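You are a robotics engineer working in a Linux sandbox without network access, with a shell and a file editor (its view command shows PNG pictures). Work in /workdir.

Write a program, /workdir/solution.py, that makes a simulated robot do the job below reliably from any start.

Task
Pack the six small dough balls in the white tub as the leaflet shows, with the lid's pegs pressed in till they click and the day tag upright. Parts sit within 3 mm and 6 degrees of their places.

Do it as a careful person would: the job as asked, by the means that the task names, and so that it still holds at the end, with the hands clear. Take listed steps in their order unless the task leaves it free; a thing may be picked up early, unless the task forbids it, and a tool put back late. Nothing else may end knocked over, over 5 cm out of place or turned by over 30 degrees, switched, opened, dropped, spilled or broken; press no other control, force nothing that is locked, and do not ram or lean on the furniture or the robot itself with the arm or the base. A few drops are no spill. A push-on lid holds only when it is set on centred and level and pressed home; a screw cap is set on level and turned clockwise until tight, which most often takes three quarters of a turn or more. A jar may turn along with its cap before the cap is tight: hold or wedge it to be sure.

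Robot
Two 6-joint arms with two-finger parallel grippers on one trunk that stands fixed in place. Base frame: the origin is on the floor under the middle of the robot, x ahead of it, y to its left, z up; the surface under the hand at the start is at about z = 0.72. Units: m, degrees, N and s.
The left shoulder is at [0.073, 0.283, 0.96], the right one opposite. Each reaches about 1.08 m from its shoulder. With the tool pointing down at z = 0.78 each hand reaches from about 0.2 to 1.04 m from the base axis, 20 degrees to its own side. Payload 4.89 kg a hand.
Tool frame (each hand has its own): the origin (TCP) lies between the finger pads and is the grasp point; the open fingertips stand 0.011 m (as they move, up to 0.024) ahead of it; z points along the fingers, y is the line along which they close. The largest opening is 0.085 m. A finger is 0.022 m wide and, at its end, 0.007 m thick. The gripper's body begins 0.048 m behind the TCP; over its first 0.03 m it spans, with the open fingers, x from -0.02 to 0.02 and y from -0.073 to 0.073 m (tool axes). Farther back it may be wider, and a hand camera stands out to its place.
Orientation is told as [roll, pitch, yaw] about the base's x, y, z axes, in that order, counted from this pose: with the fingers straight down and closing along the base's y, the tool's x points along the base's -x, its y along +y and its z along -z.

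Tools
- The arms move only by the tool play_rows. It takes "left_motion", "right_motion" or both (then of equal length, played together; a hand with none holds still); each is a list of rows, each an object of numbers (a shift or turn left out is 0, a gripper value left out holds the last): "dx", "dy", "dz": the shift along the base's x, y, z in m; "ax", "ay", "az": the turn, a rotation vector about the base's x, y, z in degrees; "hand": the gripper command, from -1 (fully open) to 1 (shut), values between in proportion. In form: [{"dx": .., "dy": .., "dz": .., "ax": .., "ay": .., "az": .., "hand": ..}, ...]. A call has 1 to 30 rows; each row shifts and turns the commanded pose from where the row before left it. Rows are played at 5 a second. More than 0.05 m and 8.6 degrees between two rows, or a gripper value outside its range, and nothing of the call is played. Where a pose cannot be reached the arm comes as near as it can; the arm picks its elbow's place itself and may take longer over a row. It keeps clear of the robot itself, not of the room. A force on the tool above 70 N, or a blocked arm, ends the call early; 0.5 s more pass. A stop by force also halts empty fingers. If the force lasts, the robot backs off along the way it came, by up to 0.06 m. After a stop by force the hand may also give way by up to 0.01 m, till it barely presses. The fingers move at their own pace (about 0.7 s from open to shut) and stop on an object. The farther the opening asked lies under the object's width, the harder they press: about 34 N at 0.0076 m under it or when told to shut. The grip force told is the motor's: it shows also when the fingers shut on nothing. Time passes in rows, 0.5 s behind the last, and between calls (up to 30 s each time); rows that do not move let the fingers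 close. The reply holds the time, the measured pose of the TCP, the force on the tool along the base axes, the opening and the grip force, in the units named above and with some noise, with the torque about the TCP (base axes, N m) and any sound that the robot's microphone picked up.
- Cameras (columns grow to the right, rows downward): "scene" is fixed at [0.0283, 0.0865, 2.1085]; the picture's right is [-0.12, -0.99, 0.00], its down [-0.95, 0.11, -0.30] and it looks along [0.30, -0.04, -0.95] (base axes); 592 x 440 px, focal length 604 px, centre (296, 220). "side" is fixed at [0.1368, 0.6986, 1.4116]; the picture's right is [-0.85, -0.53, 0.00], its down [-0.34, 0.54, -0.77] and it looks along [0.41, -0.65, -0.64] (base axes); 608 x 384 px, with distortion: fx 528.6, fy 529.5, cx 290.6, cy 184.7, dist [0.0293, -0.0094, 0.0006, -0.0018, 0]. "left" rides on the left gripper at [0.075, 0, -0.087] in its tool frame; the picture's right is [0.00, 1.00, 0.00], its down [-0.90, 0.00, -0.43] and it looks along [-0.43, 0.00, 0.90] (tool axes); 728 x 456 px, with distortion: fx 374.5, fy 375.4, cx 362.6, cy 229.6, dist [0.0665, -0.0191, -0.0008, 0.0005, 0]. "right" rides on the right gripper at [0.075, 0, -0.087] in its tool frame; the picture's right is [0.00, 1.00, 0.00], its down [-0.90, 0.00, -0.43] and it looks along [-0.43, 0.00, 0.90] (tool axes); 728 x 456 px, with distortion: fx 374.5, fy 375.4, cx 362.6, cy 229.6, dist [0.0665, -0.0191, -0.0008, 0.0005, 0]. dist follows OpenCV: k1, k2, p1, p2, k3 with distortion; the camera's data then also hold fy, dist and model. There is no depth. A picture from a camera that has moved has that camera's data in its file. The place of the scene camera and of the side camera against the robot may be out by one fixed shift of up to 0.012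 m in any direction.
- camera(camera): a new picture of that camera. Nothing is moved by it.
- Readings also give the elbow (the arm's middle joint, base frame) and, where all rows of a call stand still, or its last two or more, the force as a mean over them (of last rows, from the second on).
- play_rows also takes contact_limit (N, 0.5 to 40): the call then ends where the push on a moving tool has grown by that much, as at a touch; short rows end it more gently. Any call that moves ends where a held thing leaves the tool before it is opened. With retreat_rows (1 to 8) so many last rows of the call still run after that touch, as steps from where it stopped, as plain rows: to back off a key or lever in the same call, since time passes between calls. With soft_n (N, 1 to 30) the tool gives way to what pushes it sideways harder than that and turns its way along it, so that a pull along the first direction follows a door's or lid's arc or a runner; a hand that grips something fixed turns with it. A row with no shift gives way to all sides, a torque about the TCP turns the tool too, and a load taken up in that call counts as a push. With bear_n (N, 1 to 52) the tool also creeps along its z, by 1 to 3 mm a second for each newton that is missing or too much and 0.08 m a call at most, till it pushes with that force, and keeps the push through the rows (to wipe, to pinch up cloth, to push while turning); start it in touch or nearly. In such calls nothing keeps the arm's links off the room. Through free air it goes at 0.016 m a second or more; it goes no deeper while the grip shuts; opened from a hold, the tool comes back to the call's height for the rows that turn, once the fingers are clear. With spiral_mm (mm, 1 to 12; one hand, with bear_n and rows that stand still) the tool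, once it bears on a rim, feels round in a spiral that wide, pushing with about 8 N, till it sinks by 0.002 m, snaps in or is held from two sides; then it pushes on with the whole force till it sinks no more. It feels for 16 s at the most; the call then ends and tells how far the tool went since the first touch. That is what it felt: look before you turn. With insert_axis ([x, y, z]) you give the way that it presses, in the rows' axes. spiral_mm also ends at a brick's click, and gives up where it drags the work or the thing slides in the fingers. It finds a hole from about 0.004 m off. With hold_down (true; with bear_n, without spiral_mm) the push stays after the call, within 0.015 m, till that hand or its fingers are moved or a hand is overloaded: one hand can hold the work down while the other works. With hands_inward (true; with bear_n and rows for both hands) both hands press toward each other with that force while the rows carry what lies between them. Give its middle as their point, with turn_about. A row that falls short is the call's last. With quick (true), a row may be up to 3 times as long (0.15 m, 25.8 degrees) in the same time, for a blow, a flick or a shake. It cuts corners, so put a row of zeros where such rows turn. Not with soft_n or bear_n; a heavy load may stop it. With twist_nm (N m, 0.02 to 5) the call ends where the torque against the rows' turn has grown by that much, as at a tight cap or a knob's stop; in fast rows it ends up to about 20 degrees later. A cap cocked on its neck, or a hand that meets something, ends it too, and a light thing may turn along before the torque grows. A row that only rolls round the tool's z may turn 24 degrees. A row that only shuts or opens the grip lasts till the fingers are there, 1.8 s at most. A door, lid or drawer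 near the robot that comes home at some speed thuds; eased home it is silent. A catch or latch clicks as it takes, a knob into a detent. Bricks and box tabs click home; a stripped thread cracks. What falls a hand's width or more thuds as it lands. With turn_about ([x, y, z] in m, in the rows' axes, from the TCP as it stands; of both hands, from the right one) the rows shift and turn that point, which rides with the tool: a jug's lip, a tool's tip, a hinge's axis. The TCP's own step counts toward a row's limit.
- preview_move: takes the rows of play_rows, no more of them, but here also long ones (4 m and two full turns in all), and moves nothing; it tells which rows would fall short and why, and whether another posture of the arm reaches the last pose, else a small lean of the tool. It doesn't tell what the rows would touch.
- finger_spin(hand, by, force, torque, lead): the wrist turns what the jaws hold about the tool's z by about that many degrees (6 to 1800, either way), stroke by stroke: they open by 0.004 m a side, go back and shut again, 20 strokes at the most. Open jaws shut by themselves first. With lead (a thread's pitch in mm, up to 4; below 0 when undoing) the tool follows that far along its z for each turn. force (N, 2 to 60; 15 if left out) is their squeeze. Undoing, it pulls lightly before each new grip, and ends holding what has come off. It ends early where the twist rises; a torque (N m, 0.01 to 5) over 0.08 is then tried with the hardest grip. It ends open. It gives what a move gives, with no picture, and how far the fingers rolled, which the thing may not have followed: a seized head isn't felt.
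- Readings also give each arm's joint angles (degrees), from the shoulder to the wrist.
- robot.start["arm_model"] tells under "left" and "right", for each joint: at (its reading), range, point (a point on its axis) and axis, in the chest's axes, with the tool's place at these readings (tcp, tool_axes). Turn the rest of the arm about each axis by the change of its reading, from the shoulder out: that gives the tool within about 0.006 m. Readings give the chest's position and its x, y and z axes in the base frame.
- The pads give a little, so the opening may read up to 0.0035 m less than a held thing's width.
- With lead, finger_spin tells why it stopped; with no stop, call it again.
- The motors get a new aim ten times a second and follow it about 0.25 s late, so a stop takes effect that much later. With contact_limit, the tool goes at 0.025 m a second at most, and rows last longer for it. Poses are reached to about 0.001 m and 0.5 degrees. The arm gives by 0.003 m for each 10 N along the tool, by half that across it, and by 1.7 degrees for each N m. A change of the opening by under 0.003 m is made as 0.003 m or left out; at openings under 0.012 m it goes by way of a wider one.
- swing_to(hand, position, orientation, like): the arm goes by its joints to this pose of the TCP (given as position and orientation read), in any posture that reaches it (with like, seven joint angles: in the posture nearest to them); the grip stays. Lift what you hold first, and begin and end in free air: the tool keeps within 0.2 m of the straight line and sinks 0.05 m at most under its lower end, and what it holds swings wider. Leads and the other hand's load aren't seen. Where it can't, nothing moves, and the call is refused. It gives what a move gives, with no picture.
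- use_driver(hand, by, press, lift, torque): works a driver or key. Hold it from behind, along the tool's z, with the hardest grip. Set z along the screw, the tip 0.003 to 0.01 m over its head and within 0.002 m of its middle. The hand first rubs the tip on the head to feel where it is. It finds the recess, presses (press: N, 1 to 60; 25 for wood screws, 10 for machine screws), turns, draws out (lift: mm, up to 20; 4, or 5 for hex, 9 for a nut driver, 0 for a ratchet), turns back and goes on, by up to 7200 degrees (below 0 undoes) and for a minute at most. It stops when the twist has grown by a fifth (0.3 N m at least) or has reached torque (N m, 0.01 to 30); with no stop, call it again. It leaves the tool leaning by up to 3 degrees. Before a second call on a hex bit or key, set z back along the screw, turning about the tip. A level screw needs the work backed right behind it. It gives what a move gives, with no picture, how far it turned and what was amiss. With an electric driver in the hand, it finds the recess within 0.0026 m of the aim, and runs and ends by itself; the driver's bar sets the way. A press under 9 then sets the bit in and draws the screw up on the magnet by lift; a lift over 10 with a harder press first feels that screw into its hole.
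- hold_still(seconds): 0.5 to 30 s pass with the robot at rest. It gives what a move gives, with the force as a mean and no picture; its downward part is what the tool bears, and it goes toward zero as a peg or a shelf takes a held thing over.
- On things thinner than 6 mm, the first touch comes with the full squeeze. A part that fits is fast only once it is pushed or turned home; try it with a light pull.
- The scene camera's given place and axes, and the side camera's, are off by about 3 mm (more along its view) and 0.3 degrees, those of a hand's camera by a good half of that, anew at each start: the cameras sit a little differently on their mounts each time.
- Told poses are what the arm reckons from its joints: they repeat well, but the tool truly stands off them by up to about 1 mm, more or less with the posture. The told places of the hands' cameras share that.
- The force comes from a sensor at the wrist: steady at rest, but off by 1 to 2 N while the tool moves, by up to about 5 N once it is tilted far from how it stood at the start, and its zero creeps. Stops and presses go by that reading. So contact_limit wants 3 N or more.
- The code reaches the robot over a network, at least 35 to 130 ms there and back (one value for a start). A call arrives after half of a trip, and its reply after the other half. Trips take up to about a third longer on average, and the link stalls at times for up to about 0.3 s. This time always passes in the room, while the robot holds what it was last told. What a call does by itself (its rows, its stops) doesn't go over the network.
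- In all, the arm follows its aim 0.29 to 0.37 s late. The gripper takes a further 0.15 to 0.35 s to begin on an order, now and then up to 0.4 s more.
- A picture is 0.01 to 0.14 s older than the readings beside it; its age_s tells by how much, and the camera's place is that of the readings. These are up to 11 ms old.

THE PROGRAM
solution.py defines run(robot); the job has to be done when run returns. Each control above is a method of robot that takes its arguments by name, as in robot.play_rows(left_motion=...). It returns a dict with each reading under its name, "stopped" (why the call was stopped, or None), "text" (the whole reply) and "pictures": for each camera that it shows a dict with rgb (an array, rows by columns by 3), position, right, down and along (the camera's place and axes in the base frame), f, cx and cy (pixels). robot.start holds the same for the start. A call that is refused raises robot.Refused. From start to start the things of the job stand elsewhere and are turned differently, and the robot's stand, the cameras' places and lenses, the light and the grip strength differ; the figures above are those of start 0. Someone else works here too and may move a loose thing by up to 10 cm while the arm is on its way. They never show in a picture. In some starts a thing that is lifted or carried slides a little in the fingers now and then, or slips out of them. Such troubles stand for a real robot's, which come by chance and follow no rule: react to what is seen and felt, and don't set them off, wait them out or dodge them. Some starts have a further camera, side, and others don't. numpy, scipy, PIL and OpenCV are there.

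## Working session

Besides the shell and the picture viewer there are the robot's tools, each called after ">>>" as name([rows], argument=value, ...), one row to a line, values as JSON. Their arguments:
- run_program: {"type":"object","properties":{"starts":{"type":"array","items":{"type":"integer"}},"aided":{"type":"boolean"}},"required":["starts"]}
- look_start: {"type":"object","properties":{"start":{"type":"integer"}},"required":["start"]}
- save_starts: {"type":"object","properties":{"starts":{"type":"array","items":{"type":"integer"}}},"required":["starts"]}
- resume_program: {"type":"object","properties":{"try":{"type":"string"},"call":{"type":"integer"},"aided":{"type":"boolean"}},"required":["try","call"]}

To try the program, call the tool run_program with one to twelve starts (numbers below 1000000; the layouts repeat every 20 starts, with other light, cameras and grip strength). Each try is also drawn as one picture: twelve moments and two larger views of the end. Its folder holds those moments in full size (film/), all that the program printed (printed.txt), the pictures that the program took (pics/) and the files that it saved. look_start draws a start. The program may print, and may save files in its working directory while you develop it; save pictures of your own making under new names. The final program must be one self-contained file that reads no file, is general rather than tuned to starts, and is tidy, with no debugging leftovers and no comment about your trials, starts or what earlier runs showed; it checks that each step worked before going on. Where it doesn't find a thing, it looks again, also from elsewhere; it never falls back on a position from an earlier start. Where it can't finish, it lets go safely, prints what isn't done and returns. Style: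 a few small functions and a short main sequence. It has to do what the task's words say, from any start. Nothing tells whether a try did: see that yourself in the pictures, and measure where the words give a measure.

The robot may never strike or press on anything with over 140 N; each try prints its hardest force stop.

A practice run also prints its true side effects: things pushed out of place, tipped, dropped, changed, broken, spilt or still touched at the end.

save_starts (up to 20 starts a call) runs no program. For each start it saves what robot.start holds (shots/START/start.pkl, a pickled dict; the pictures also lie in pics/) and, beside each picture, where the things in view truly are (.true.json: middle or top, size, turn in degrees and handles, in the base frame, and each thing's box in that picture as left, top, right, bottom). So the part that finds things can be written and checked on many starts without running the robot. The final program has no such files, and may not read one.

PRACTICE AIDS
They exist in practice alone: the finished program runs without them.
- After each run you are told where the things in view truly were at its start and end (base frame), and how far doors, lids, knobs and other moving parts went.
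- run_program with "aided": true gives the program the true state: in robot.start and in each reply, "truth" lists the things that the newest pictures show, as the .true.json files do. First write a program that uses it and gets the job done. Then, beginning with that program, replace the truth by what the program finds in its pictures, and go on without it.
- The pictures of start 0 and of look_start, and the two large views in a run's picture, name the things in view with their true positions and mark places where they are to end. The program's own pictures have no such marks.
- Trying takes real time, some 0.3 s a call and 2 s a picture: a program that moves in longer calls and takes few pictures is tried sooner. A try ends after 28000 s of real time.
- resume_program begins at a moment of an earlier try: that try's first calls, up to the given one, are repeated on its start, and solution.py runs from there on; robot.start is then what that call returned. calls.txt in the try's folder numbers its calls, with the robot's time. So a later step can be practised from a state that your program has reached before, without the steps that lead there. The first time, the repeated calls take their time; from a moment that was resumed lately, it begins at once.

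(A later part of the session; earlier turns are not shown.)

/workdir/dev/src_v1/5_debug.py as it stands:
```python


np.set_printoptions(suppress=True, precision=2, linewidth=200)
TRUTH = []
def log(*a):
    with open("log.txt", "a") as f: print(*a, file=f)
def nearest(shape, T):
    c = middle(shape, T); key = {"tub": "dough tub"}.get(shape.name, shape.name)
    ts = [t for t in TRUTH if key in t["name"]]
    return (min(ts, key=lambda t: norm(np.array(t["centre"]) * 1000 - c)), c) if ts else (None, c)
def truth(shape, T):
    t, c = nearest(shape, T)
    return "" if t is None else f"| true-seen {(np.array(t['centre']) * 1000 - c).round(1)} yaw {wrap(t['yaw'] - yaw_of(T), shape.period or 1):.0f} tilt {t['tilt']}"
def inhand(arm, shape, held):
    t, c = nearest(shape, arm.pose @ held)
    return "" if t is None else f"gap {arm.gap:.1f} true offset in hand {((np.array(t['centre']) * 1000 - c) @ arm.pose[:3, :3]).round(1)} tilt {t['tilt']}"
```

```bash
cd /workdir; cat src/2_vision.py
```

```text
# ---------------------------------------------------------------- seeing

def hull(flat):
    return cv2.convexHull(flat.astype(np.float32), returnPoints=False).ravel()


def camera_pose(picture):
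    T = np.eye(4)
    T[:3, :3] = Rotation.from_matrix(np.c_[picture["right"], picture["down"], picture["along"]]).as_matrix()
    T[:3, 3] = np.array(picture["position"]) * 1000
    return T


class View:
    """A picture and its camera. fix corrects the camera's told pose, gains its colour cast."""

    def __init__(self, picture, fix=np.eye(4), gains=1):
        self.rgb = np.minimum(np.array(picture["rgb"], float, order="C") * gains, 255).round().astype(np.uint8)
        self.told = camera_pose(picture)
        self.T = self.told @ fix
        self.f = np.array([picture["f"], picture.get("fy", picture["f"])])
        self.centre = np.array([picture["cx"], picture["cy"]]) - 0.5
        self.dist = picture.get("dist", np.zeros(5))
        self.blind = np.zeros(self.rgb.shape[:2], np.uint8)
        self.hsv = cv2.cvtColor(cv2.GaussianBlur(self.rgb, (0, 0), 0.7), cv2.COLOR_RGB2HSV).astype(int)
        self.images = {}
        self.heights = None

    def flat(self, points, T=None):
        """Where points would show without the lens, at unit focal length."""
        T = self.T if T is None else T
        local = (points - T[:3, 3]) @ T[:3, :3]
        return local[..., :2] / np.maximum(local[..., 2:], 1)

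    def project(self, points, T=None):
        x, y = np.moveaxis(self.flat(points, T), -1, 0)
        k1, k2, p1, p2 = self.dist[:4]
        r2 = np.minimum(x * x + y * y, 2)
        gain = 1 + k1 * r2 + k2 * r2 * r2
        return np.stack([x * gain + 2 * p1 * x * y + p2 * (r2 + 2 * x * x),
                         y * gain + 2 * p2 * x * y + p1 * (r2 + 2 * y * y)], -1) * self.f + self.centre

    def hide(self, solids, T, margin=4):
        """Leave out the pixels that these solids cover."""
        mask = np.zeros_like(self.blind)
        for solid in solids:
            points = put(T, solid)
            points = points[hull(self.flat(points))]
            rim = np.linspace(points, np.roll(points, -1, 0), 8, axis=1).reshape(-1, 3)
            cv2.fillPoly(mask, [self.project(rim).round().astype(np.int32)], 1)
        self.blind |= cv2.dilate(mask, np.ones((2 * margin + 1,) * 2, np.uint8))

    def at(self, image, pixels):
        index = np.clip(pixels.round(), 0, np.array(image.shape[1::-1]) - 1).astype(int)
        return image[index[..., 1], index[..., 0]]

    def shows(self, pixels):
        inside = ((pixels > 3) & (pixels < np.array(self.blind.shape[::-1]) - 4)).all(-1)
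        return inside & (self.at(self.blind, pixels) == 0)

    def sees(self, points):
        """Which points are in the picture and not behind anything that is known to stand on the table."""
        seen = self.shows(self.project(points))
        if self.heights is not None:
            rays = self.T[:3, 3] - points
            rays = points[:, None] + np.arange(1.5, 56, 1.5)[:, None] * (rays / rays[:, 2:])[:, None]
            seen &= (above(self.heights, rays) > 0).all(1)
        return seen

    def mix(self, colour):
        """A picture in which the colour is bright and edges keep their true places."""
        return self.rgb.astype(np.float32) @ np.float32(colour.weights)

    def mask(self, colour):
        """Which pixels have the colour, in light or shade."""
        hue, saturation, value = np.moveaxis(self.hsv, -1, 0)
        least = colour.saturation[0] * np.minimum((262 - value) / 25 if colour.pale else 1, 1)
        return ((abs(wrap(hue - colour.hue[0], 180)) <= colour.hue[1]) & (value > 35)
                & (saturation >= least) & (saturation <= colour.saturation[1]))

    def image(self, colour, fine=False):
        """The mix (fine) or the mask (from 0 to 1), smoothed."""
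        if (colour, fine) not in self.images:
            image = self.mix(colour) if fine else self.mask(colour).astype(np.float32)
            self.images[colour, fine] = cv2.GaussianBlur(image, (0, 0), 0.7)
        return self.images[colour, fine]

    def coloured(self, colour, pixels):
        return self.at(self.image(colour), pixels) > 0.5

    def lined(self, colour, points, ways):
        """Which points of an outline have the colour on their inner side."""
        depths = np.array([1.5, 3, 5, 10, 16, 24][:6 if colour.pale else 3])
        return self.coloured(colour, self.project(points) - depths[:, None, None] * ways).any(0)


def outline(view, shape, T):
    """Points along the part's outline (own frame), their outward ways in the picture, and which show."""
    points, ways, bodies = [], [], []
    for number, solid in enumerate([*shape.solids, *shape.holes]):
        flat = view.flat(put(T, solid)) * view.f
        corners = hull(flat)
        solid, flat = solid[corners], flat[corners]
        side = np.roll(flat, -1, 0) - flat
        length = np.maximum(norm(side, axis=1), 1e-6)
        way = np.c_[side[:, 1], -side[:, 0]] / length[:, None]
        ends = np.cumsum(length)
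        steps = np.linspace(0, ends[-1], int(np.clip(ends[-1] / 2.5, 16, 600)), endpoint=False)
        i = np.searchsorted(ends, steps, side="right")
        share = ((ends[i] - steps) / length[i])[:, None]
        points.append(solid[i] * share + np.roll(solid, -1, 0)[i] * (1 - share))
        ways.append(way[i] if number < len(shape.solids) else -way[i])
        if number < len(shape.solids):
            bodies.append((way, (way * flat).sum(1)))
    outer = sum(len(p) for p in points[:len(bodies)])
    points, ways = np.vstack(points), np.vstack(ways)
    beside = view.flat(put(T, points)) * view.f + 1.5 * ways
    keep = ~np.any([(beside @ way.T < offset).all(1) for way, offset in bodies], axis=0)
    keep[outer:] = True
    keep &= points[:, 2] > shape.sunk
    return points[keep], ways[keep], view.sees(put(T, points[keep]))


Edges = namedtuple("Edges", "points ways pixels weight offset")


def edges(view, shape, T, reach, fine):
    """The picture's edges within reach (pixels) of the part's outline; where there is none, the weight is 0."""
    points, ways, shown = outline(view, shape, T)
    points, ways = points[shown], ways[shown]
    pixels = view.project(put(T, points))
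    steps = np.arange(-reach - 1.5, reach + 1.6, 0.5)
    lines = pixels[:, None] + steps[:, None] * ways[:, None]
    profile = map_coordinates(view.image(shape.colour, fine), [lines[..., 1], lines[..., 0]], order=1, mode="nearest")
    drop, steps = (profile[:, :-4] - profile[:, 4:]) * view.shows(lines)[:, 2:-2], steps[2:-2]
    k = np.clip((drop * (1 - 0.4 * (steps / reach) ** 2)).argmax(1), 1, len(steps) - 2)
    before, peak, after = (drop[np.arange(len(k)), k + d] for d in (-1, 0, 1))
    offset = steps[k] + np.clip(0.25 * (before - after) / np.minimum(before - 2 * peak + after, -1e-3), -0.5, 0.5)
    weight = np.minimum(peak / (0.1 * view.at(view.hsv, pixels)[:, 2] + 2 if fine else 0.6), 1)
    weight *= (weight > 0.3) & (peak >= np.maximum(before, after)) & (np.minimum(before, after) > 0)
    return Edges(points, ways, pixels + offset[:, None] * ways, weight, offset)


def misfit(view, found, T, camera=None):
    return found.weight * ((view.project(put(T, found.points), camera) - found.pixels) * found.ways).sum(1)


def moved(T, free, by, frame=np.eye(4)):
    """T shifted and turned in the free directions of a frame that is given in T's own."""
    change = np.zeros(6)
    change[list(free)] = by
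    return T @ frame @ pose(*change) @ inv(frame)


def fit(views, shape, T, free=None, reach=10, frame=np.eye(4)):
    """Lay the part's outline on the edges in the pictures."""
    free = free or ((X, Y, YAW) if shape.period else (X, Y))
    for r in [r for r in (24, 16, 12, 9, 6, 4, 2.5, 2) if r <= reach]:
        found = [edges(view, shape, T, r, r < 3 or shape.colour.pale) for view in views]

        def residuals(by):
            trial = moved(T, free, by, frame)
            return np.concatenate([misfit(v, f, trial) for v, f in zip(views, found)] + [0.15 * by])

        best = least_squares(residuals, np.zeros(len(free)), loss="cauchy", f_scale=r / 3, max_nfev=20)
        T = moved(T, free, best.x, frame)
    return T


def match(view, shape, T):
    """From 0 to 1: how well the outline lies on edges with the part's colour inside, on its worst side."""
    centre, sides = put(T, shape.solids[0].mean(0)), []
    slack = 1.2 + 0.6 * view.f[0] / norm(centre - view.T[:3, 3])
    found = [edges(view, shape, T, np.ceil(slack + 1), fine) for fine in (True, shape.colour is WHITE)]
    points, ways = found[0][:2]
    good = np.max([f.weight * (abs(f.offset) < slack) for f in found], 0) * view.lined(shape.colour, put(T, points), ways)
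    for axis in np.delete(T[:3, :3].T, abs(T[2, :3]).argmax(), 0):
        way = view.project(centre + axis) - view.project(centre)
        facing = [np.maximum(ways @ w / norm(w), 0) ** 4 for w in (way, -way)]
        sides += [share @ good / share.sum() for share in facing if share.sum() > 1.5] or [0]
    return float(min(sides) + np.mean(sides)) / 2 if outline(view, shape, T)[2].mean() > 0.25 else 0.0


def score(views, shape, T):
    """The match in the two pictures that show the part best."""
    return np.mean(sorted(match(view, shape, T) for view in views)[-2:])


def filled(view, shape, T):
    """The share of the part's outline that has its colour inside."""
    points, ways, shown = outline(view, shape, T)
    return (view.lined(shape.colour, put(T, points[shown]), ways[shown]).sum() + 1) / (shown.sum() + 1)


def likely_places(view, shape, rest, count):
    """Poses, turned and shifted from the pose rest, where the part's plan stands out in the picture."""
    cell, places = 2.0, []
    solids = [put(rest, s) for s in shape.solids]
    level = solids[0][:, 2].mean()
    grid = np.stack(np.meshgrid(np.arange(130, 960, cell), np.arange(-600, 600, cell), [level], indexing="ij"), -1)[:, :, 0]
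    pixels = view.project(grid).astype(np.float32)
    if shape.colour is WHITE:
        image = np.log(view.image(WHITE, fine=True) + 20)
        image = np.tanh(6 * (image - cv2.GaussianBlur(image, (0, 0), 3)))
    else:
        image = view.image(shape.colour)
    image = cv2.remap(image * (1 - view.blind), pixels[..., 0], pixels[..., 1], cv2.INTER_LINEAR)
    radius = max(norm(s[:, :2], axis=1).max() for s in solids)
    half = int(radius / cell) + 8
    round_ = not shape.period and rest[2, 2] > 0.9
    best, yaws = np.full(image.shape, -1.0), np.zeros(image.shape)
    for yaw in [0] if round_ else np.arange(-180, 0 if shape.period else 180, min(15, 300 / radius)):
        plan = np.zeros((2 * half + 1,) * 2, np.uint8)
        for solid in solids:
            flat = put(pose(yaw=yaw), solid)[:, 1::-1] / cell + half
            cv2.fillConvexPoly(plan, (flat[hull(flat)] * 16).astype(np.int32), 1, shift=4)
        band = np.ones((5, 5), np.uint8)
        inner = plan - cv2.erode(plan, band)
        outer = cv2.dilate(plan, band, iterations=1 if shape.colour is WHITE else 3) - plan
        score = cv2.filter2D(image, -1, inner / inner.sum() - outer / outer.sum())
        yaws[score > best], best = yaw, np.maximum(score, best)
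    while len(places) < count and best.max() > 0.2:
        i, j = np.unravel_index(best.argmax(), best.shape)
        places.append(pose(*grid[i, j, :2], 0, yaws[i, j]) @ rest)
        best[norm(grid - grid[i, j], axis=-1) < 22] = 0
    return places


def likely_poses(views, shape, spot, count):
    """Poses near a spot, lying any way, in which the part covers its colour in all the pictures."""
    random = np.random.default_rng(0)
    centre, size = bounds(shape)
    images = []
    for view in views:
        mask = view.mask(shape.colour).astype(np.uint8)
        broad = np.ones((int(1.5 * np.median(size) * view.f[0] / (view.T[2, 3] - TABLE - 50)),) * 2, np.uint8)
        other = view.blind | cv2.dilate(cv2.erode(mask, broad), broad, iterations=2) & mask
        images.append(cv2.GaussianBlur((2.0 * mask - 1) * (1 - other), (0, 0), 1))

    def colour_at(points):
        pixels = [view.project(points) for view in views]
        return np.array([view.at(image, p) * view.shows(p) for view, image, p in zip(views, images, pixels)])

    corners = [solid[random.integers(len(solid), size=(2, 30))] for solid in shape.solids]
    body = 0.94 * (np.vstack([a + (b - a) * random.random((30, 1)) for a, b in corners]) - centre)

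    def worth(trials, spread):
        turns = Rotation.from_euler("ZYX", trials[:, 3:], degrees=True).as_matrix()
        points = trials[:, None, :3] + body @ turns.transpose(0, 2, 1)
        rays = np.array([((view.T[:3, 3] - trials[:, :3])[:, None] @ turns)[:, 0] for view in views])
        area = abs(rays) @ (size.min() / size) * 300 ** 2 / norm(rays, axis=-1) ** 3
        cover = colour_at(points).mean(-1)
        return (cover * (spread + area * (cover > 0))).mean(0) - 0.1 * np.maximum(TABLE - points[..., 2].min(1), 0)

    space = random.uniform((-190, -190, 0), (190, 190, 90), (200000, 3)) + (*spot, TABLE)
    seen = colour_at(space)
    space = space[(seen.min(0) > -0.3) & (seen.sum(0) > 1.2) & (above(views[0].heights, space) > -5)]
    if not len(space):
        return []
    trials = np.c_[random.choice(space, 8000), random.uniform((-90, -30, -180), (90, 30, 180), (8000, 3))]
    for spread in np.geomspace(1, 0.1, 14):
        trials = trials[np.argsort(-worth(trials, spread))]
        niches = np.c_[trials[:, :2] // 20, trials[:, 5] // 90]
        best = trials[np.sort(np.unique(niches, axis=0, return_index=True)[1])[:int(count + 60 * spread)]]
        scale = spread * np.r_[[size.max() / 20 + 3] * 3, 6, 6, 25] * random.random((30, len(best), 1))
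        trials = np.vstack([best, *(best + scale * random.normal(size=scale.shape))])
    return [pose(*b) @ pose(*-centre) for b in best[:count]]


def right_way_up(views, shape, T):
    """The pose, turned in the part's plane so that its marks lie where its colour is lacking."""
    if shape.marks is None:
        return T
    centre, size = bounds(shape)
    turned = [moved(T, [PITCH], [by], pose(*centre)) for by in range(0, 360, 90 if size[0] < size[2] else 180)]
    return min(turned, key=lambda P: sum(v.coloured(shape.colour, v.project(put(P, shape.marks))).sum()
                                         for v in views))


def calibrate(views, shape, T):
    """The hand camera's true seat (as a fix) and the part's pose, from views from several sides."""
    fix = np.eye(4)
    poses = [fit([view], shape, T, reach=16) for view in views]
    for _ in range(2):
        found = [edges(view, shape, P, 2.5, True) for view, P in zip(views, poses)]

        def residuals(by):
            fix, P = pose(*by[:6]), moved(T, (X, Y, YAW), by[6:])
            return np.concatenate([misfit(v, f, P, v.told @ fix) for v, f in zip(views, found)]
                                  + [by[:6] * (0.05, 0.05, 0.05, 0.5, 0.5, 0.5)] * 20)

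        best = least_squares(residuals, np.zeros(9), loss="soft_l1", f_scale=0.4).x
        fix, T = pose(*best[:6]), moved(T, (X, Y, YAW), best[6:])
        for view in views:
            view.T = view.told @ fix
        poses = [T] * len(views)
    return fix, T


def white_gains(views, T):
    """The gains that make the inside of the tub white."""
    floor = put(T, np.array(list(itertools.product(range(-100, 101, 5), range(-65, 66, 5), [4]))))
    colours = np.vstack([v.at(v.rgb, pixels[v.shows(pixels)]) for v in views for pixels in [v.project(floor)]])
    colours = colours[(colours.max(1) <= max(245, colours.max(1).min())) & (colours.min(1) > 0)]
    white = np.median(colours / colours.mean(1, keepdims=True), 0)
    return white.max() / white
```

```bash
cd /workdir; cat src/3_arm.py; cat src/5_debug.py
```

```text
# ---------------------------------------------------------------- moving

def rows_along(poses, step, turn):
    """Rows that lead straight from pose to pose."""
    path = poses[:1]
    for a, b in zip(map(numbers, poses), map(numbers, poses[1:])):
        count = int(max(norm(b[:3] - a[:3]) / step, abs(b[3:] - a[3:]).sum() / turn)) + 1
        path += [pose(*p) for p in np.linspace(a, b, count + 1)[1:]]
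    return [dict(zip(("dx", "dy", "dz", "ax", "ay", "az"), np.r_[(Q - P)[:3, 3] / 1000, turn_of(Q @ inv(P))].tolist()))
            for P, Q in zip(path, path[1:])]


def route(start, goal):
    """The corners of a way to the goal that leads over everything on the table."""
    level = max(TABLE + 130, min(start[2, 3], goal[2, 3]))
    return [raised(T, level - T[2, 3]) for T in (start, goal) if T[2, 3] < level - 1] + [goal]


# What a hand holds: the part, the grip, the part's pose in the hand, and where it can be set down again.
Load = namedtuple("Load", "part grip held origin")


class Arm:
    """One arm, its gripper and its camera. reply, the robot's latest, is shared with the other arm."""

    def __init__(self, robot, side, reply):
        self.robot, self.side, self.sign, self.reply = robot, side, 1 if side == "left" else -1, reply
        self.home = pose(430, 600 * self.sign, 1050)
        self.mount = inv(self.pose) @ camera_pose(robot.start["pictures"][side])
        self.fix, self.gains = np.eye(4), 1
        self.opening, self.load, self.clicks = 85, None, 0

    def reading(self, name):
        return np.array(self.reply[f"{self.side}_{name}"])

    @property
    def pose(self):
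        return pose(*self.reading("position") * 1000, *self.reading("orientation")[::-1])

    @property
    def gap(self):
        return float(self.reading("finger_gap")) * 1000

    def play(self, rows, **options):
        """Play rows. Tells whether they ran to their end."""
        self.reply.update(self.robot.play_rows(**{f"{self.side}_motion": rows}, **options))
        if self.reply["stopped"] or "heard" in self.reply["text"] or "out of reach" in self.reply["text"]: log("    !", self.side, str(self.reply["stopped"])[11:70], [l[:100] for l in self.reply["text"].split("\n") if "heard" in l or "reach" in l], six(self.pose), self.reading("force"), round(self.gap, 1))  #D
        travelled(self)  #D
        self.clicks += "snap" in self.reply["text"]
        return not self.reply["stopped"] and "out of reach" not in self.reply["text"]

    def move(self, *goals, step=35, **options):
        """Go straight through these poses. Tells whether the hand arrived."""
        rows = rows_along([self.pose, *goals], step, 8) + [{}]
        return all(self.play(rows[i:i + 30], **options) for i in range(0, len(rows), 30))

    def go(self, *goals, step=35):
        arrived = self.move(*goals, step=step)
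        self.check_hold()
        if not arrived:
            raise Failed(f"the {self.side} arm was stopped on its way")

    def travel(self, goal):
        self.go(*route(self.pose, goal))

    def feel(self, way, touch):
        """Go through poses, the first in free air, till the force touch is felt."""
        self.go(way[0], step=12)
        self.move(*way, step=min(0.45 * touch, 3), contact_limit=touch)
        log("    felt", six(self.pose), (self.pose - way[-1])[:3, 3].round(1), self.reading("force"))  #D
        self.check_hold()

    def distance_to(self, T):
        return norm((self.pose - T)[:3, 3])

    def strain(self, T):
        """How awkward a hand pose is for this arm."""
        x, y = put(T, np.array([0, 0, 250]))[:2] - (73, 283 * self.sign)
        twist = abs(yaw_of(T) - np.degrees(np.arctan2(y, x)))
        cramp = np.interp(np.hypot(x, y), (0, 230, 270), (500, 8, 0))
        return tilt_of(T) + 0.1 * twist + 3 * max(twist - 145, 0) + cramp

    def reaches(self, poses):
        path = [self.pose]
        for goal in poses:
            path += route(path[-1], goal)
        text = self.robot.preview_move(**{f"{self.side}_motion": rows_along(path, 500, 90)})["text"]
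        if "fall short" in text: log("    no reach", self.side, [six(p, 0) for p in poses], text[28:110])  #D
        return "fall short" not in text

    def park(self):
        if apart(self.pose, self.home) > 10:
            self.move(raised(self.pose, np.clip(self.home[2, 3] - self.pose[2, 3], 0, 120)))
            self.move(self.home)

    def grip(self, opening):
        if opening != self.opening:
            self.opening = opening
            rows = [{"hand": float(np.clip(1 - opening / 42.65, -1, 1))}, {}, {}]
            if not self.play(rows):
                self.play(rows)

    def holds(self):
        return self.gap > 2 and self.reading("grip_force") > 0.4

    def check_hold(self):
        if self.load and not (self.holds() and abs(self.gap - self.load.grip.width) < 3 + 0.25 * self.opening):
            raise Failed("it is not between the fingers")

    def look(self, at_load=False):
        """A picture, with the fingers and, unless it is looked at, their load left out."""
        reply = self.robot.camera(camera=self.side)
        view = View(reply["pictures"][self.side], self.fix, self.gains)
        note(view, reply, self)  #D
        view.hand = view.told @ inv(self.mount)
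        view.hide(gripper(self.gap), view.hand, margin=7)
        if self.load and not at_load:
            view.hide(self.load.part.shape.solids, view.hand @ self.load.held, margin=8)
        return view




import pickle, warnings, zlib, copy
warnings.simplefilter("ignore")
np.set_printoptions(suppress=True, precision=2, linewidth=200, legacy="1.25")
TRUTH = []
def log(*a):
    with open("log.txt", "a") as f: print(*a, file=f)
def six(T, n=1):
    v = numbers(T).round(n)
    return "[" + " ".join(f"{a:g}" for a in v + 0.0) + "]"
COUNT = [0]
def note(view, reply, arm):
    TRUTH[:] = reply.get("truth", [])
    COUNT[0] += 1
    view.meta = dict(n=COUNT[0], side=arm.side, gains=arm.gains, truth=list(TRUTH), gap=arm.gap)
def slim(a):
    if isinstance(a, View):
        d = {k: v for k, v in a.__dict__.items() if k not in ("rgb", "hsv", "images", "blind", "heights")}
        d["blind"] = zlib.compress(a.blind.tobytes())
        d["heights"] = None if a.heights is None else zlib.compress(a.heights.tobytes(), 1)
        return ("view", d)
    if isinstance(a, Shape): return ("shape", a.name, a.sunk)
    if isinstance(a, list): return [slim(b) for b in a]
    return a
def rec(kind, *args):
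    with open("rec.pkl", "ab") as f: pickle.dump((kind, slim(list(args))), f)
def nearest(shape, T):
    c = middle(shape, T); key = {"tub": "dough tub"}.get(shape.name, shape.name)
    ts = [t for t in TRUTH if key in t["name"]]
    return (min(ts, key=lambda t: norm(np.array(t["centre"]) * 1000 - c)), c) if ts else (None, c)
def truth(shape, T):
    t, c = nearest(shape, T)
    return "" if t is None else f"| true-seen {(np.array(t['centre']) * 1000 - c).round(1)} tilt {t['tilt']}"
def inhand(arm, shape, held):
    t, c = nearest(shape, arm.pose @ held)
    return "" if t is None else f"| true in hand {((np.array(t['centre']) * 1000 - c) @ arm.pose[:3, :3]).round(1)} tilt {t['tilt']}"

class Primed:
    """A robot whose start holds readings and both hand pictures, also after a resume."""
    def __init__(self, robot):
        self.robot, self.start = robot, dict(robot.start)
        if not {"left", "right"} <= set(self.start.get("pictures") or ()):
            self.start = dict(robot.hold_still(seconds=0.5))
            self.start["pictures"] = {s: robot.camera(camera=s)["pictures"][s] for s in ("left", "right")}
            COUNT[0] += 2
    def __getattr__(self, name): return getattr(self.robot, name)

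def grasped(arm): arm.trip = [arm.reply["clock"], 0.0, arm.pose]
def travelled(arm):
    if getattr(arm, "trip", None):
        arm.trip[1] += arm.distance_to(arm.trip[2]); arm.trip[2] = arm.pose
def since(arm):
    return f"| since grasp {arm.reply['clock'] - arm.trip[0]:.1f} s {arm.trip[1]:.0f} mm" if getattr(arm, "trip", None) and arm.load else ""
PARTS = [LONG_DIVIDER, SHORT_DIVIDER, DOUGH_BALL, TUB_LID, LOCKING_PEG, DAY_TAG]
def keep(job):
    index = lambda items: [([p is part for p in PARTS].index(True), T) for part, T in items]
    state = dict(clock=job.arm.reply["clock"], tub=job.tub, cover=(job.cover[0].name, job.cover[1]), todo=index(job.todo), seated=index(job.seated),
                 loose=index(job.loose), fixtures=job.fixtures, cams=[(a.fix, a.gains) for a in job.arms], arm=job.arm.side, opening=[a.opening for a in job.arms])
    with open("states.pkl", "ab") as f: pickle.dump(state, f)
def restore(job, state):
    job.tub, job.cover, job.fixtures = state["tub"], ({"tub": TUB, "lid": LID}[state["cover"][0]], state["cover"][1]), state["fixtures"]
    job.todo, job.seated, job.loose = ([(PARTS[i], T) for i, T in state[k]] for k in ("todo", "seated", "loose"))
    for a, (a.fix, a.gains), a.opening in zip(job.arms, state["cams"], state["opening"]): pass
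    job.arm = job.arms[state["arm"] == "left"]
DROPS, DROPPED, DICE = {}, {}, []
def practice_drop(job, goal):
    arm, name = job.arm, job.arm.load.part.shape.name
    if not DICE: DICE.append(np.random.default_rng(int(abs(job.tub[0, 3] * 1000)) + DROPS.get("seed", 0)))
    chance, most = DROPS.get(name, (0, 0))
    key = (name, len(job.todo))
    if DROPPED.get(key, 0) >= most or DICE[0].random() > chance: return
    DROPPED[key] = DROPPED.get(key, 0) + 1
    rows = rows_along([arm.pose, goal], 35, 8)
    at = int(DICE[0].integers(0, len(rows)))
    rows = rows[:at + 4]
    arm.opening = min(arm.gap + 8, 85)
    rows[max(at - 1, 0)]["hand"] = float(1 - arm.opening / 42.65)
    arm.play(rows[:27] + [{}] * 3)
    log("PRACTICE DROP", name, at, six(inv(job.tub) @ arm.pose, 0))
    arm.check_hold()
```

```bash
cd /workdir; sed -n 1,330p src/4_job.py
```

```text
# ---------------------------------------------------------------- how the parts are held

# hand: the hand's pose in the part's frame. width: the part's, between the pads.
# wide, tight, loose: the openings to come with, to hold and to let go.
# deeper: how much farther the fingers go if nothing stops them. risk: how much less sure it is.
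Grip = namedtuple("Grip", "hand width wide tight loose deeper risk")


def grip_at(tips, width, risk=0, deeper=0):
    """A firm grip, given by the pose of the fingertips in the part's frame."""
    return Grip(tips @ pose(z=fingertip(width)), width, width + 12, 0, width + 8, deeper, risk + 3 * deeper)


def by_faces(xs, z, leans):
    return [grip_at(pose(x, 0, z, 0, lean), 4, abs(x + 1) / 3) for x in xs for lean in leans]


def by_edges(xs):
    """Grips across a divider that lies flat or aslant."""
    return [grip_at(pose(x, 0, 17, 0, 0, slant - 90) @ pose(0, 0, -17 * sin - depth, spin),
                    34 * np.sqrt(1 - sin ** 2) + 4 * sin, abs(x) / 4 + 1.5 * abs(slant), 6 - depth)
            for x in xs for slant in (-36, -24, -12, 0, 12, 24, 36) for sin in [abs(np.sin(np.radians(slant)))]
            for depth in (6, 0) for spin in (0, 180)]


def by_sides(z, width):
    """Grips across a peg or tag that has fallen over."""
    return [grip_at(pose(0, 0, z, 90, lean) @ pose(0, 0, -depth, spin), width, deeper=6 - depth)
            for lean in (60, 90, 110, 135) for depth in (6, 0) for spin in (0, 180)]


def one_end_first(length):
    """A divider's way past the rim: one end dips in and is laid against the wall, then the other follows."""
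    slant = -np.degrees(14 / length)
    return [pose(2, 0, 61, 0, slant), pose(2, 0, 48, 0, slant), pose(-1.8, 0, 48, 0, slant),
            pose(-1.8, 0, 39), pose(-1, 0, 34), pose(-1, 0, -5)]


# rest: its height as it is laid out. sunk: how much of it its holder or seat hides. holder: what it stands in.
# way: the poses, counted from its place, by which it goes in. touch: the force that tells that it is blocked.
# grips: those that can put it in its place. pickups: those after which the other hand has to take it over.
Part = namedtuple("Part", "shape rest sunk holder way touch grips pickups")
RACK = [box(85, 22, (0, 0)), box((46, 64), 9, (12, 12)), box((-64, -46), 9, (12, 12))]
LONG_DIVIDER = Part(LONG, 6, -1, RACK, one_end_first(213), 8,
                    by_faces((0, -15, 15, -55, 55, -82, 82), 14, (0, -20, 20)),
                    by_edges((-90, -65, -45, -20, 20, 45, 65, 90)) + by_faces((-60, -20, 20, 60), 18, (135, 225)))
SHORT_DIVIDER = Part(SHORT, 6, -1, RACK, one_end_first(143), 8,
                     by_faces((-20, 20, -35, 35, -49, 49), 14, (0, -20, 20)),
                     by_edges((-58, -44, -28, 0, 28, 44, 58)) + by_faces((-50, -28, 28, 50), 18, (135, 225)))
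DOUGH_BALL = Part(BALL, 4, -1, [], [pose(z=55), pose(z=-0.5)], 4, [Grip(pose(0, 0, 33, 45), 45, 64, 45, 54, 0, 0)], [])
TUB_LID = Part(LID, 0, -1, [], [pose(z=22), pose(z=-5)], 10, [grip_at(pose(z=14), 16)], [])
LOCKING_PEG = Part(PEG, 5, 15, [box(20, 20, (1, 1)), box(10, 10, (13, 13))], [pose(z=26), pose(z=3)], 8,
                   [grip_at(pose(z=18.7), 18), grip_at(pose(-6, 0, 23.5, 0, 30), 18)], by_sides(2, 8.5))
DAY_TAG = Part(TAG, 5, 17, [box(26, 20, (1, 1)), box(24, 6, (13, 13))], [pose(z=26), pose(z=-5)], 8,
               [grip_at(pose(0, -4, 27, 90), 40), grip_at(pose(0, -9.5, 35.5, 90, 30), 40)], by_sides(11, 40))

# The leaflet's steps: each part and its place in the tub's frame.
STEPS = [(LONG_DIVIDER, pose(z=4)),
         *[(SHORT_DIVIDER, pose(x, 0, 4, 90)) for x in (36, -36)],
         *[(DOUGH_BALL, pose(x, y, 4)) for x in (72, 0, -72) for y in (37, -37)],
         (TUB_LID, pose(z=45)),
         *[(LOCKING_PEG, pose(x, 0, 40)) for x in (-HOLE_X, HOLE_X)],
         (DAY_TAG, pose(0, POCKET_Y, 9))]

# What the fingers have to keep clear of: floor, pocket, walls, lugs, ribs and the leaflet's slope behind the tub.
ROUND_THE_TUB = [box(111, 76, (4, 4)), POCKET,
                 *[solid * (x, y, 1) for x in (1, -1) for y in (1, -1) for solid in (
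                     box(111, (72, 76), (52, 52)), box((107, 111), 76, (52, 52)), box((111, 136), 16, (52, 52)),
                     box((30, 42), (64, 72), (34, 34)), box((99, 107), 6, (34, 34)))],
                 *[box(230, (100 + 0.7 * z, 300), (z, z)) for z in range(10, 250, 10)]]


def twins(shape, step=90):
    """The turns of a part about its own upright that change nothing."""
    return [pose(yaw=yaw) for yaw in range(0, 360, shape.period or step)]


def as_seen(part, T=np.eye(4)):
    """The part's shape, less what a socket hides of it when it is upright."""
    return part.shape._replace(sunk=part.sunk) if tilt_of(T) < 8 else part.shape


def difference(shape, A, B):
    """How far any point of a part lies from itself in two poses."""
    points = np.vstack(shape.solids)
    return norm(put(A, points) - put(B, points), axis=1).max()


# ---------------------------------------------------------------- keeping track of the table

class Job:
    """The two arms and what they know of the table."""

    def __init__(self, robot):
        self.robot, reply = robot, dict(robot.start)
        self.arms = [Arm(robot, "right", reply), Arm(robot, "left", reply)]
        self.tub = pose(550, 0, TABLE)
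        self.cover = TUB, pose()
        self.todo, self.seated, self.loose, self.fixtures = list(STEPS), [], [], []
        self.ball_fell = False

    @property
    def other(self):
        return self.arms[self.arm is self.arms[0]]

    def parts(self):
        """The parts whose poses are known."""
        return [(part, self.tub @ place) for part, place in self.seated] + self.loose

    def arms_for(self, T):
        aside = T[1, 3] - self.tub[1, 3]
        return sorted(self.arms, key=lambda arm: -arm.sign * aside - 300 * (arm is self.arm) + 999 * bool(arm.load))

    def use(self, arm):
        self.arm = arm
        self.other.park()

    def views(self, options, arms=None, opening=85):
        """Pictures from the first set of poses that an arm reaches."""
        for arm in arms or self.arms_for(options[0][0]) if options else ():
            self.use(arm)
            for poses in filter(arm.reaches, options):
                arm.travel(poses[0])
                if not arm.load:
                    arm.grip(opening)
                views = [arm.look()]
                for T in poses[1:]:
                    arm.go(T)
                    views.append(arm.look())
                return views
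        return []

    def heights(self):
        """The map of the heights of what stands on the table."""
        solids = self.fixtures + [put(self.tub, solid) for solid in ROUND_THE_TUB]
        solids += [put(T, solid) for part, T in self.parts() for solid in part.shape.solids]
        grid = np.full((1300, 1800), TABLE, np.float32)
        for solid in sorted(solids, key=lambda s: s[:, 2].max()):
            flat = solid[:, 1::-1] + (900, 0)
            cv2.fillConvexPoly(grid, flat[hull(flat)].round().astype(np.int32), solid[:, 2].max())
        return grid

    def prepare(self, views, shape):
        """Tell the views what can stand before this part, and leave out the known ones of its colour."""
        heights = self.heights()
        for view in views:
            view.heights = heights
            for part, T in self.parts():
                if part.shape.colour is shape.colour:
                    view.hide(part.shape.solids, T, margin=2)


def viewpoint(point, height, yaw, angle, aside=0):
    """The hand pose whose camera, height above the point, sees it at this angle from the vertical."""
    return pose(*point, yaw) @ pose(75 - height * np.tan(np.radians(angle)), aside, height - 87.5)


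def settle(views, shape, T, reach):
    """Fit a part that may lie any way."""
    free = range(6) if shape.period else (X, Y, Z, PITCH, ROLL)
    T = fit(views, shape, right_way_up(views, shape, T), free, reach, pose(*bounds(shape)[0]))
    return right_way_up(views, shape, T)


def ranked(views, shape, poses):
    found = sorted(((score(views, shape, T), T) for T in poses), key=lambda c: -c[0])
    if found and found[0][0] > 0.25: log("  ranked", shape.name, *[f"{m:.2f}{six(T, 0)}" for i, (m, T) in enumerate(found[:12]) if m > 0.25 and all(apart(T, P) > 3 for _, P in found[:i])][:7])  #D
    return found


def upright_ones(views, shape, rest, count):
    """Scores and poses of what looks like the part standing at this height, the best first."""
    seeds = [T for view in views[-2:] if count for T in likely_places(view, shape, pose(z=TABLE + rest), count)]
    return ranked(views, shape, [fit(views, shape, T, reach=16 if len(views) > 1 else 4) for T in seeds])


def fallen_ones(views, shape, spot, guesses):
    """Scores and poses of what looks like the part lying any way near a spot, the best first."""
    log("  fallen:")  #D
    return ranked(views, shape, [settle(views, shape, T, 9) for T in likely_poses(views, shape, spot, 10) + guesses])


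def look_over(job, spot):
    """Three pictures of the table round a spot."""
    return job.views([[viewpoint((*spot, TABLE), 340, yaw, angle - back, aside)
                       for angle, aside in ((28, 0), (12, -70), (12, 70))]
                      for yaw, back in ((0, 0), (0, 14), (90, 0), (-90, 0))])


def places_to_look(job, shape, rest):
    """The spots that the scene camera suggests, and then all over the table."""
    for arm in job.arms:
        arm.park()
    scene = View(job.robot.camera(camera="scene")["pictures"]["scene"])
    if shape is not job.cover[0]:
        job.prepare([scene], shape)
    yield from [T[:2, 3] for _, T in upright_ones([scene], shape, rest, 8) if apart(T, job.tub) < 520][:2]
    yield from sorted(itertools.product((300, 480, 660), (-300, 0, 300)), key=lambda p: norm(p - job.tub[:2, 3]))


def track_tub(job, views, search=False):
    """Bring the tub's pose up to date from pictures. Tells whether they show it."""
    shape, place = job.cover
    T = fit(views, shape, job.tub @ place, reach=9)
    value, T = max([(score(views, shape, T), T), *upright_ones(views, shape, place[2, 3], 3 * search)],
                   key=lambda c: c[0])
    log("  tub", numbers(inv(job.tub @ place) @ T)[[0, 1, 3]].round(2), round(value, 2)); rec("tub", views, shape, job.tub @ place)  #D
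    if value > 0.5:
        job.tub = min((T @ twin @ inv(place) for twin in twins(shape)),
                      key=lambda P: abs(wrap(yaw_of(P) - yaw_of(job.tub))))
    return value > 0.5


def find_tub(job, *first):
    for spot in itertools.chain(first, places_to_look(job, job.cover[0], job.cover[1][2, 3])):
        if (views := look_over(job, spot)) and track_tub(job, views, search=True):
            return
    raise Failed("the tub is not to be seen")


def check_tub(job, yaw):
    """Have the working arm measure the tub from above."""
    views = job.views([[viewpoint(put(job.tub, np.array([0, 0, 52])), 260, way, 26 if abs(way) > 50 else 20)]
                       for way in (yaw, 0)], [job.arm])
    if not (views and track_tub(job, views)):
        raise Failed("the tub is not where it was")


def calibrate_camera(job, arm):
    """Learn from the tub how a hand's camera sits, and its colour cast."""
    for _ in range(3):
        over = [pose(*job.tub[:2, 3], TABLE + height, yaw) @ pose(x, y) for height, yaw, x, y in
                [(190, 0, 0, 0), (150, -90, 0, 0), (130, 0, 20, 50), (130, 0, 20, -50), (150, 90, 0, 0)]]
        if not (views := job.views([over, over[:4], over[:1] + over[2:4]], [arm])):
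            return
        fix, T = calibrate(views, TUB, job.tub)
        log("calibrated", arm.side, six(fix, 2), six(T, 2), white_gains(views, T), [round(match(view, TUB, T), 2) for view in views])  #D
        if min(match(view, TUB, T) for view in views) > 0.2:
            arm.fix, arm.gains, job.tub = fix, arm.gains * white_gains(views, T), T
            return
        find_tub(job, job.tub[:2, 3])


def survey(job, wanted, spot):
    """Note the parts that stand round a spot, and a wanted one that has fallen there."""
    views = look_over(job, spot)
    if not views:
        return
    log(" SURVEY", wanted.shape.name, np.round(spot))  #D
    job.loose = [(part, T) for part, T in job.loose if norm(T[:2, 3] - spot) > 170]
    for part in (TUB_LID, LONG_DIVIDER, SHORT_DIVIDER, DOUGH_BALL, LOCKING_PEG, DAY_TAG):
        job.prepare(views, part.shape)
        missing = sum(p is part for p, _ in job.todo) - sum(p is part for p, _ in job.loose)
        rec("upright", views, as_seen(part), part.rest, missing, spot) if missing > 0 else None  #D
        for value, T in upright_ones(views, as_seen(part), part.rest, missing + 2) if missing > 0 else ():
            if value > 0.5 and norm(T[:2, 3] - spot) < 230 and all(apart(T, P) > 25 for p, P in job.loose if p is part):
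                job.loose.append((part, T))
                if apart(T, job.tub) > 110:
                    job.fixtures += [put(T, solid) for solid in part.holder]
    job.loose.sort(key=lambda known: norm(known[1][:2, 3] - spot))
    job.prepare(views, wanted.shape)
    places = [job.tub @ place for part, place in job.todo if part is wanted]
    if len(places) > sum(part is wanted for part, _ in job.loose):
        rec("fallen", views, wanted.shape, spot, places)  #D
        job.loose[:0] = [(wanted, T) for value, T in fallen_ones(views, wanted.shape, spot, places)[:1] if value > 0.35]


def inspect(job, part, T):
    """The part's pose from two close pictures, if it is about at T."""
    shape, point, heights = as_seen(part, T), middle(part.shape, T), job.heights()
    height = max(130 + 0.5 * bounds(shape)[1][0], TABLE + 200 - point[2])
    along = wrap(yaw_of(T), 180) if shape.period else 0
    options = [[viewpoint(point, height, wrap(along + turn), 22, height * aside) for aside in asides]
               for turn in (0, 180, 90, -90) for asides in ((0.4, -0.4), (0.7, 0), (0, -0.7))]
    views = job.views([poses for poses in options if abs(yaw_of(poses[0])) < 130
                       and all(clearance(heights, P, 12) > 5 for P in poses)], opening=12)
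    if not views:
        return None
    if apart(T, job.tub) < 150 and part is not TUB_LID:
        track_tub(job, views)
    job.prepare(views, shape)
    rec("inspect", views, shape, T)  #D
    free = settle(views, shape, fit(views, shape, T, (X, Y, Z), 16), 6)
    level = fit(views, shape, pose(*middle(shape, free)[:2], T[2, 3], yaw_of(free)), reach=6)
    values = [score(views, shape, P) for P in (level, free)]
    T = level if tilt_of(T) < 1 and values[0] > values[1] - 0.12 else free
    log("  inspect", shape.name, six(T), "level" if T is level else "FREE", round(difference(shape, level, free), 1), np.round(values, 2), truth(shape, T))  #D
    return T if max(values) > 0.35 else None


def find(job, part):
    """The pose of a part of this kind that isn't yet known to be in its place."""
    spots = places_to_look(job, as_seen(part), part.rest)
    while True:
        if known := [number for number, (p, _) in enumerate(job.loose) if p is part]:
            guess = job.loose.pop(known[0])[1]
            if (T := inspect(job, part, guess)) is not None:
                return T
        elif (spot := next(spots, None)) is not None:
            survey(job, part, spot)
        else:
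            raise Failed(f"no {part.shape.name} is to be seen")


# ---------------------------------------------------------------- planning a grip

def clearance(heights, hand, opening, width=None):
    """How far the gripper stays above what is on the table, at an opening and as it closes to a width."""
    sinking = fingertip(width or opening) - fingertip(opening)
    return above(heights, put(hand @ pose(z=-sinking), gripper_points(round(opening)))).min()


def handovers(job, part, held, giver):
    """Ways to pass a part to the other hand, the easiest first: strain, the part's pose, the giver's, the grip."""
    taker, ways = job.arms[giver is job.arms[0]], []
    centre, size = bounds(part.shape)
    for grip, twin in itertools.product([grip for grip in part.grips if tilt_of(grip.hand) < 1], twins(part.shape)):
        a, b = inv(held @ twin), grip.hand
        tips, cameras = (norm((a - b) @ point) for point in ((0, 0, -24, 1), (-75, 0, 87, 1)))
        if tips > min(44, 0.33 * size.max()) and cameras > 90 and -0.75 < a[:3, 2] @ b[:3, 2] < 0.55:
            up, side = (way / norm(way) for way in (a[:3, 2] + b[:3, 2], (a[:3, 2] - b[:3, 2]) * giver.sign))
            between = pose()
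            between[:3, :3] = np.cross(side, up), side, up
            for yaw in (0, -30, 30):
                T = pose(max(job.tub[0, 3] - 60, 470), 0, TABLE + 150, yaw) @ between @ pose(*-centre)
                ways.append((giver.strain(T @ a) + taker.strain(T @ b) + grip.risk + abs(yaw) / 2, T, T @ a, grip))
    return sorted(ways, key=lambda way: way[0])
```

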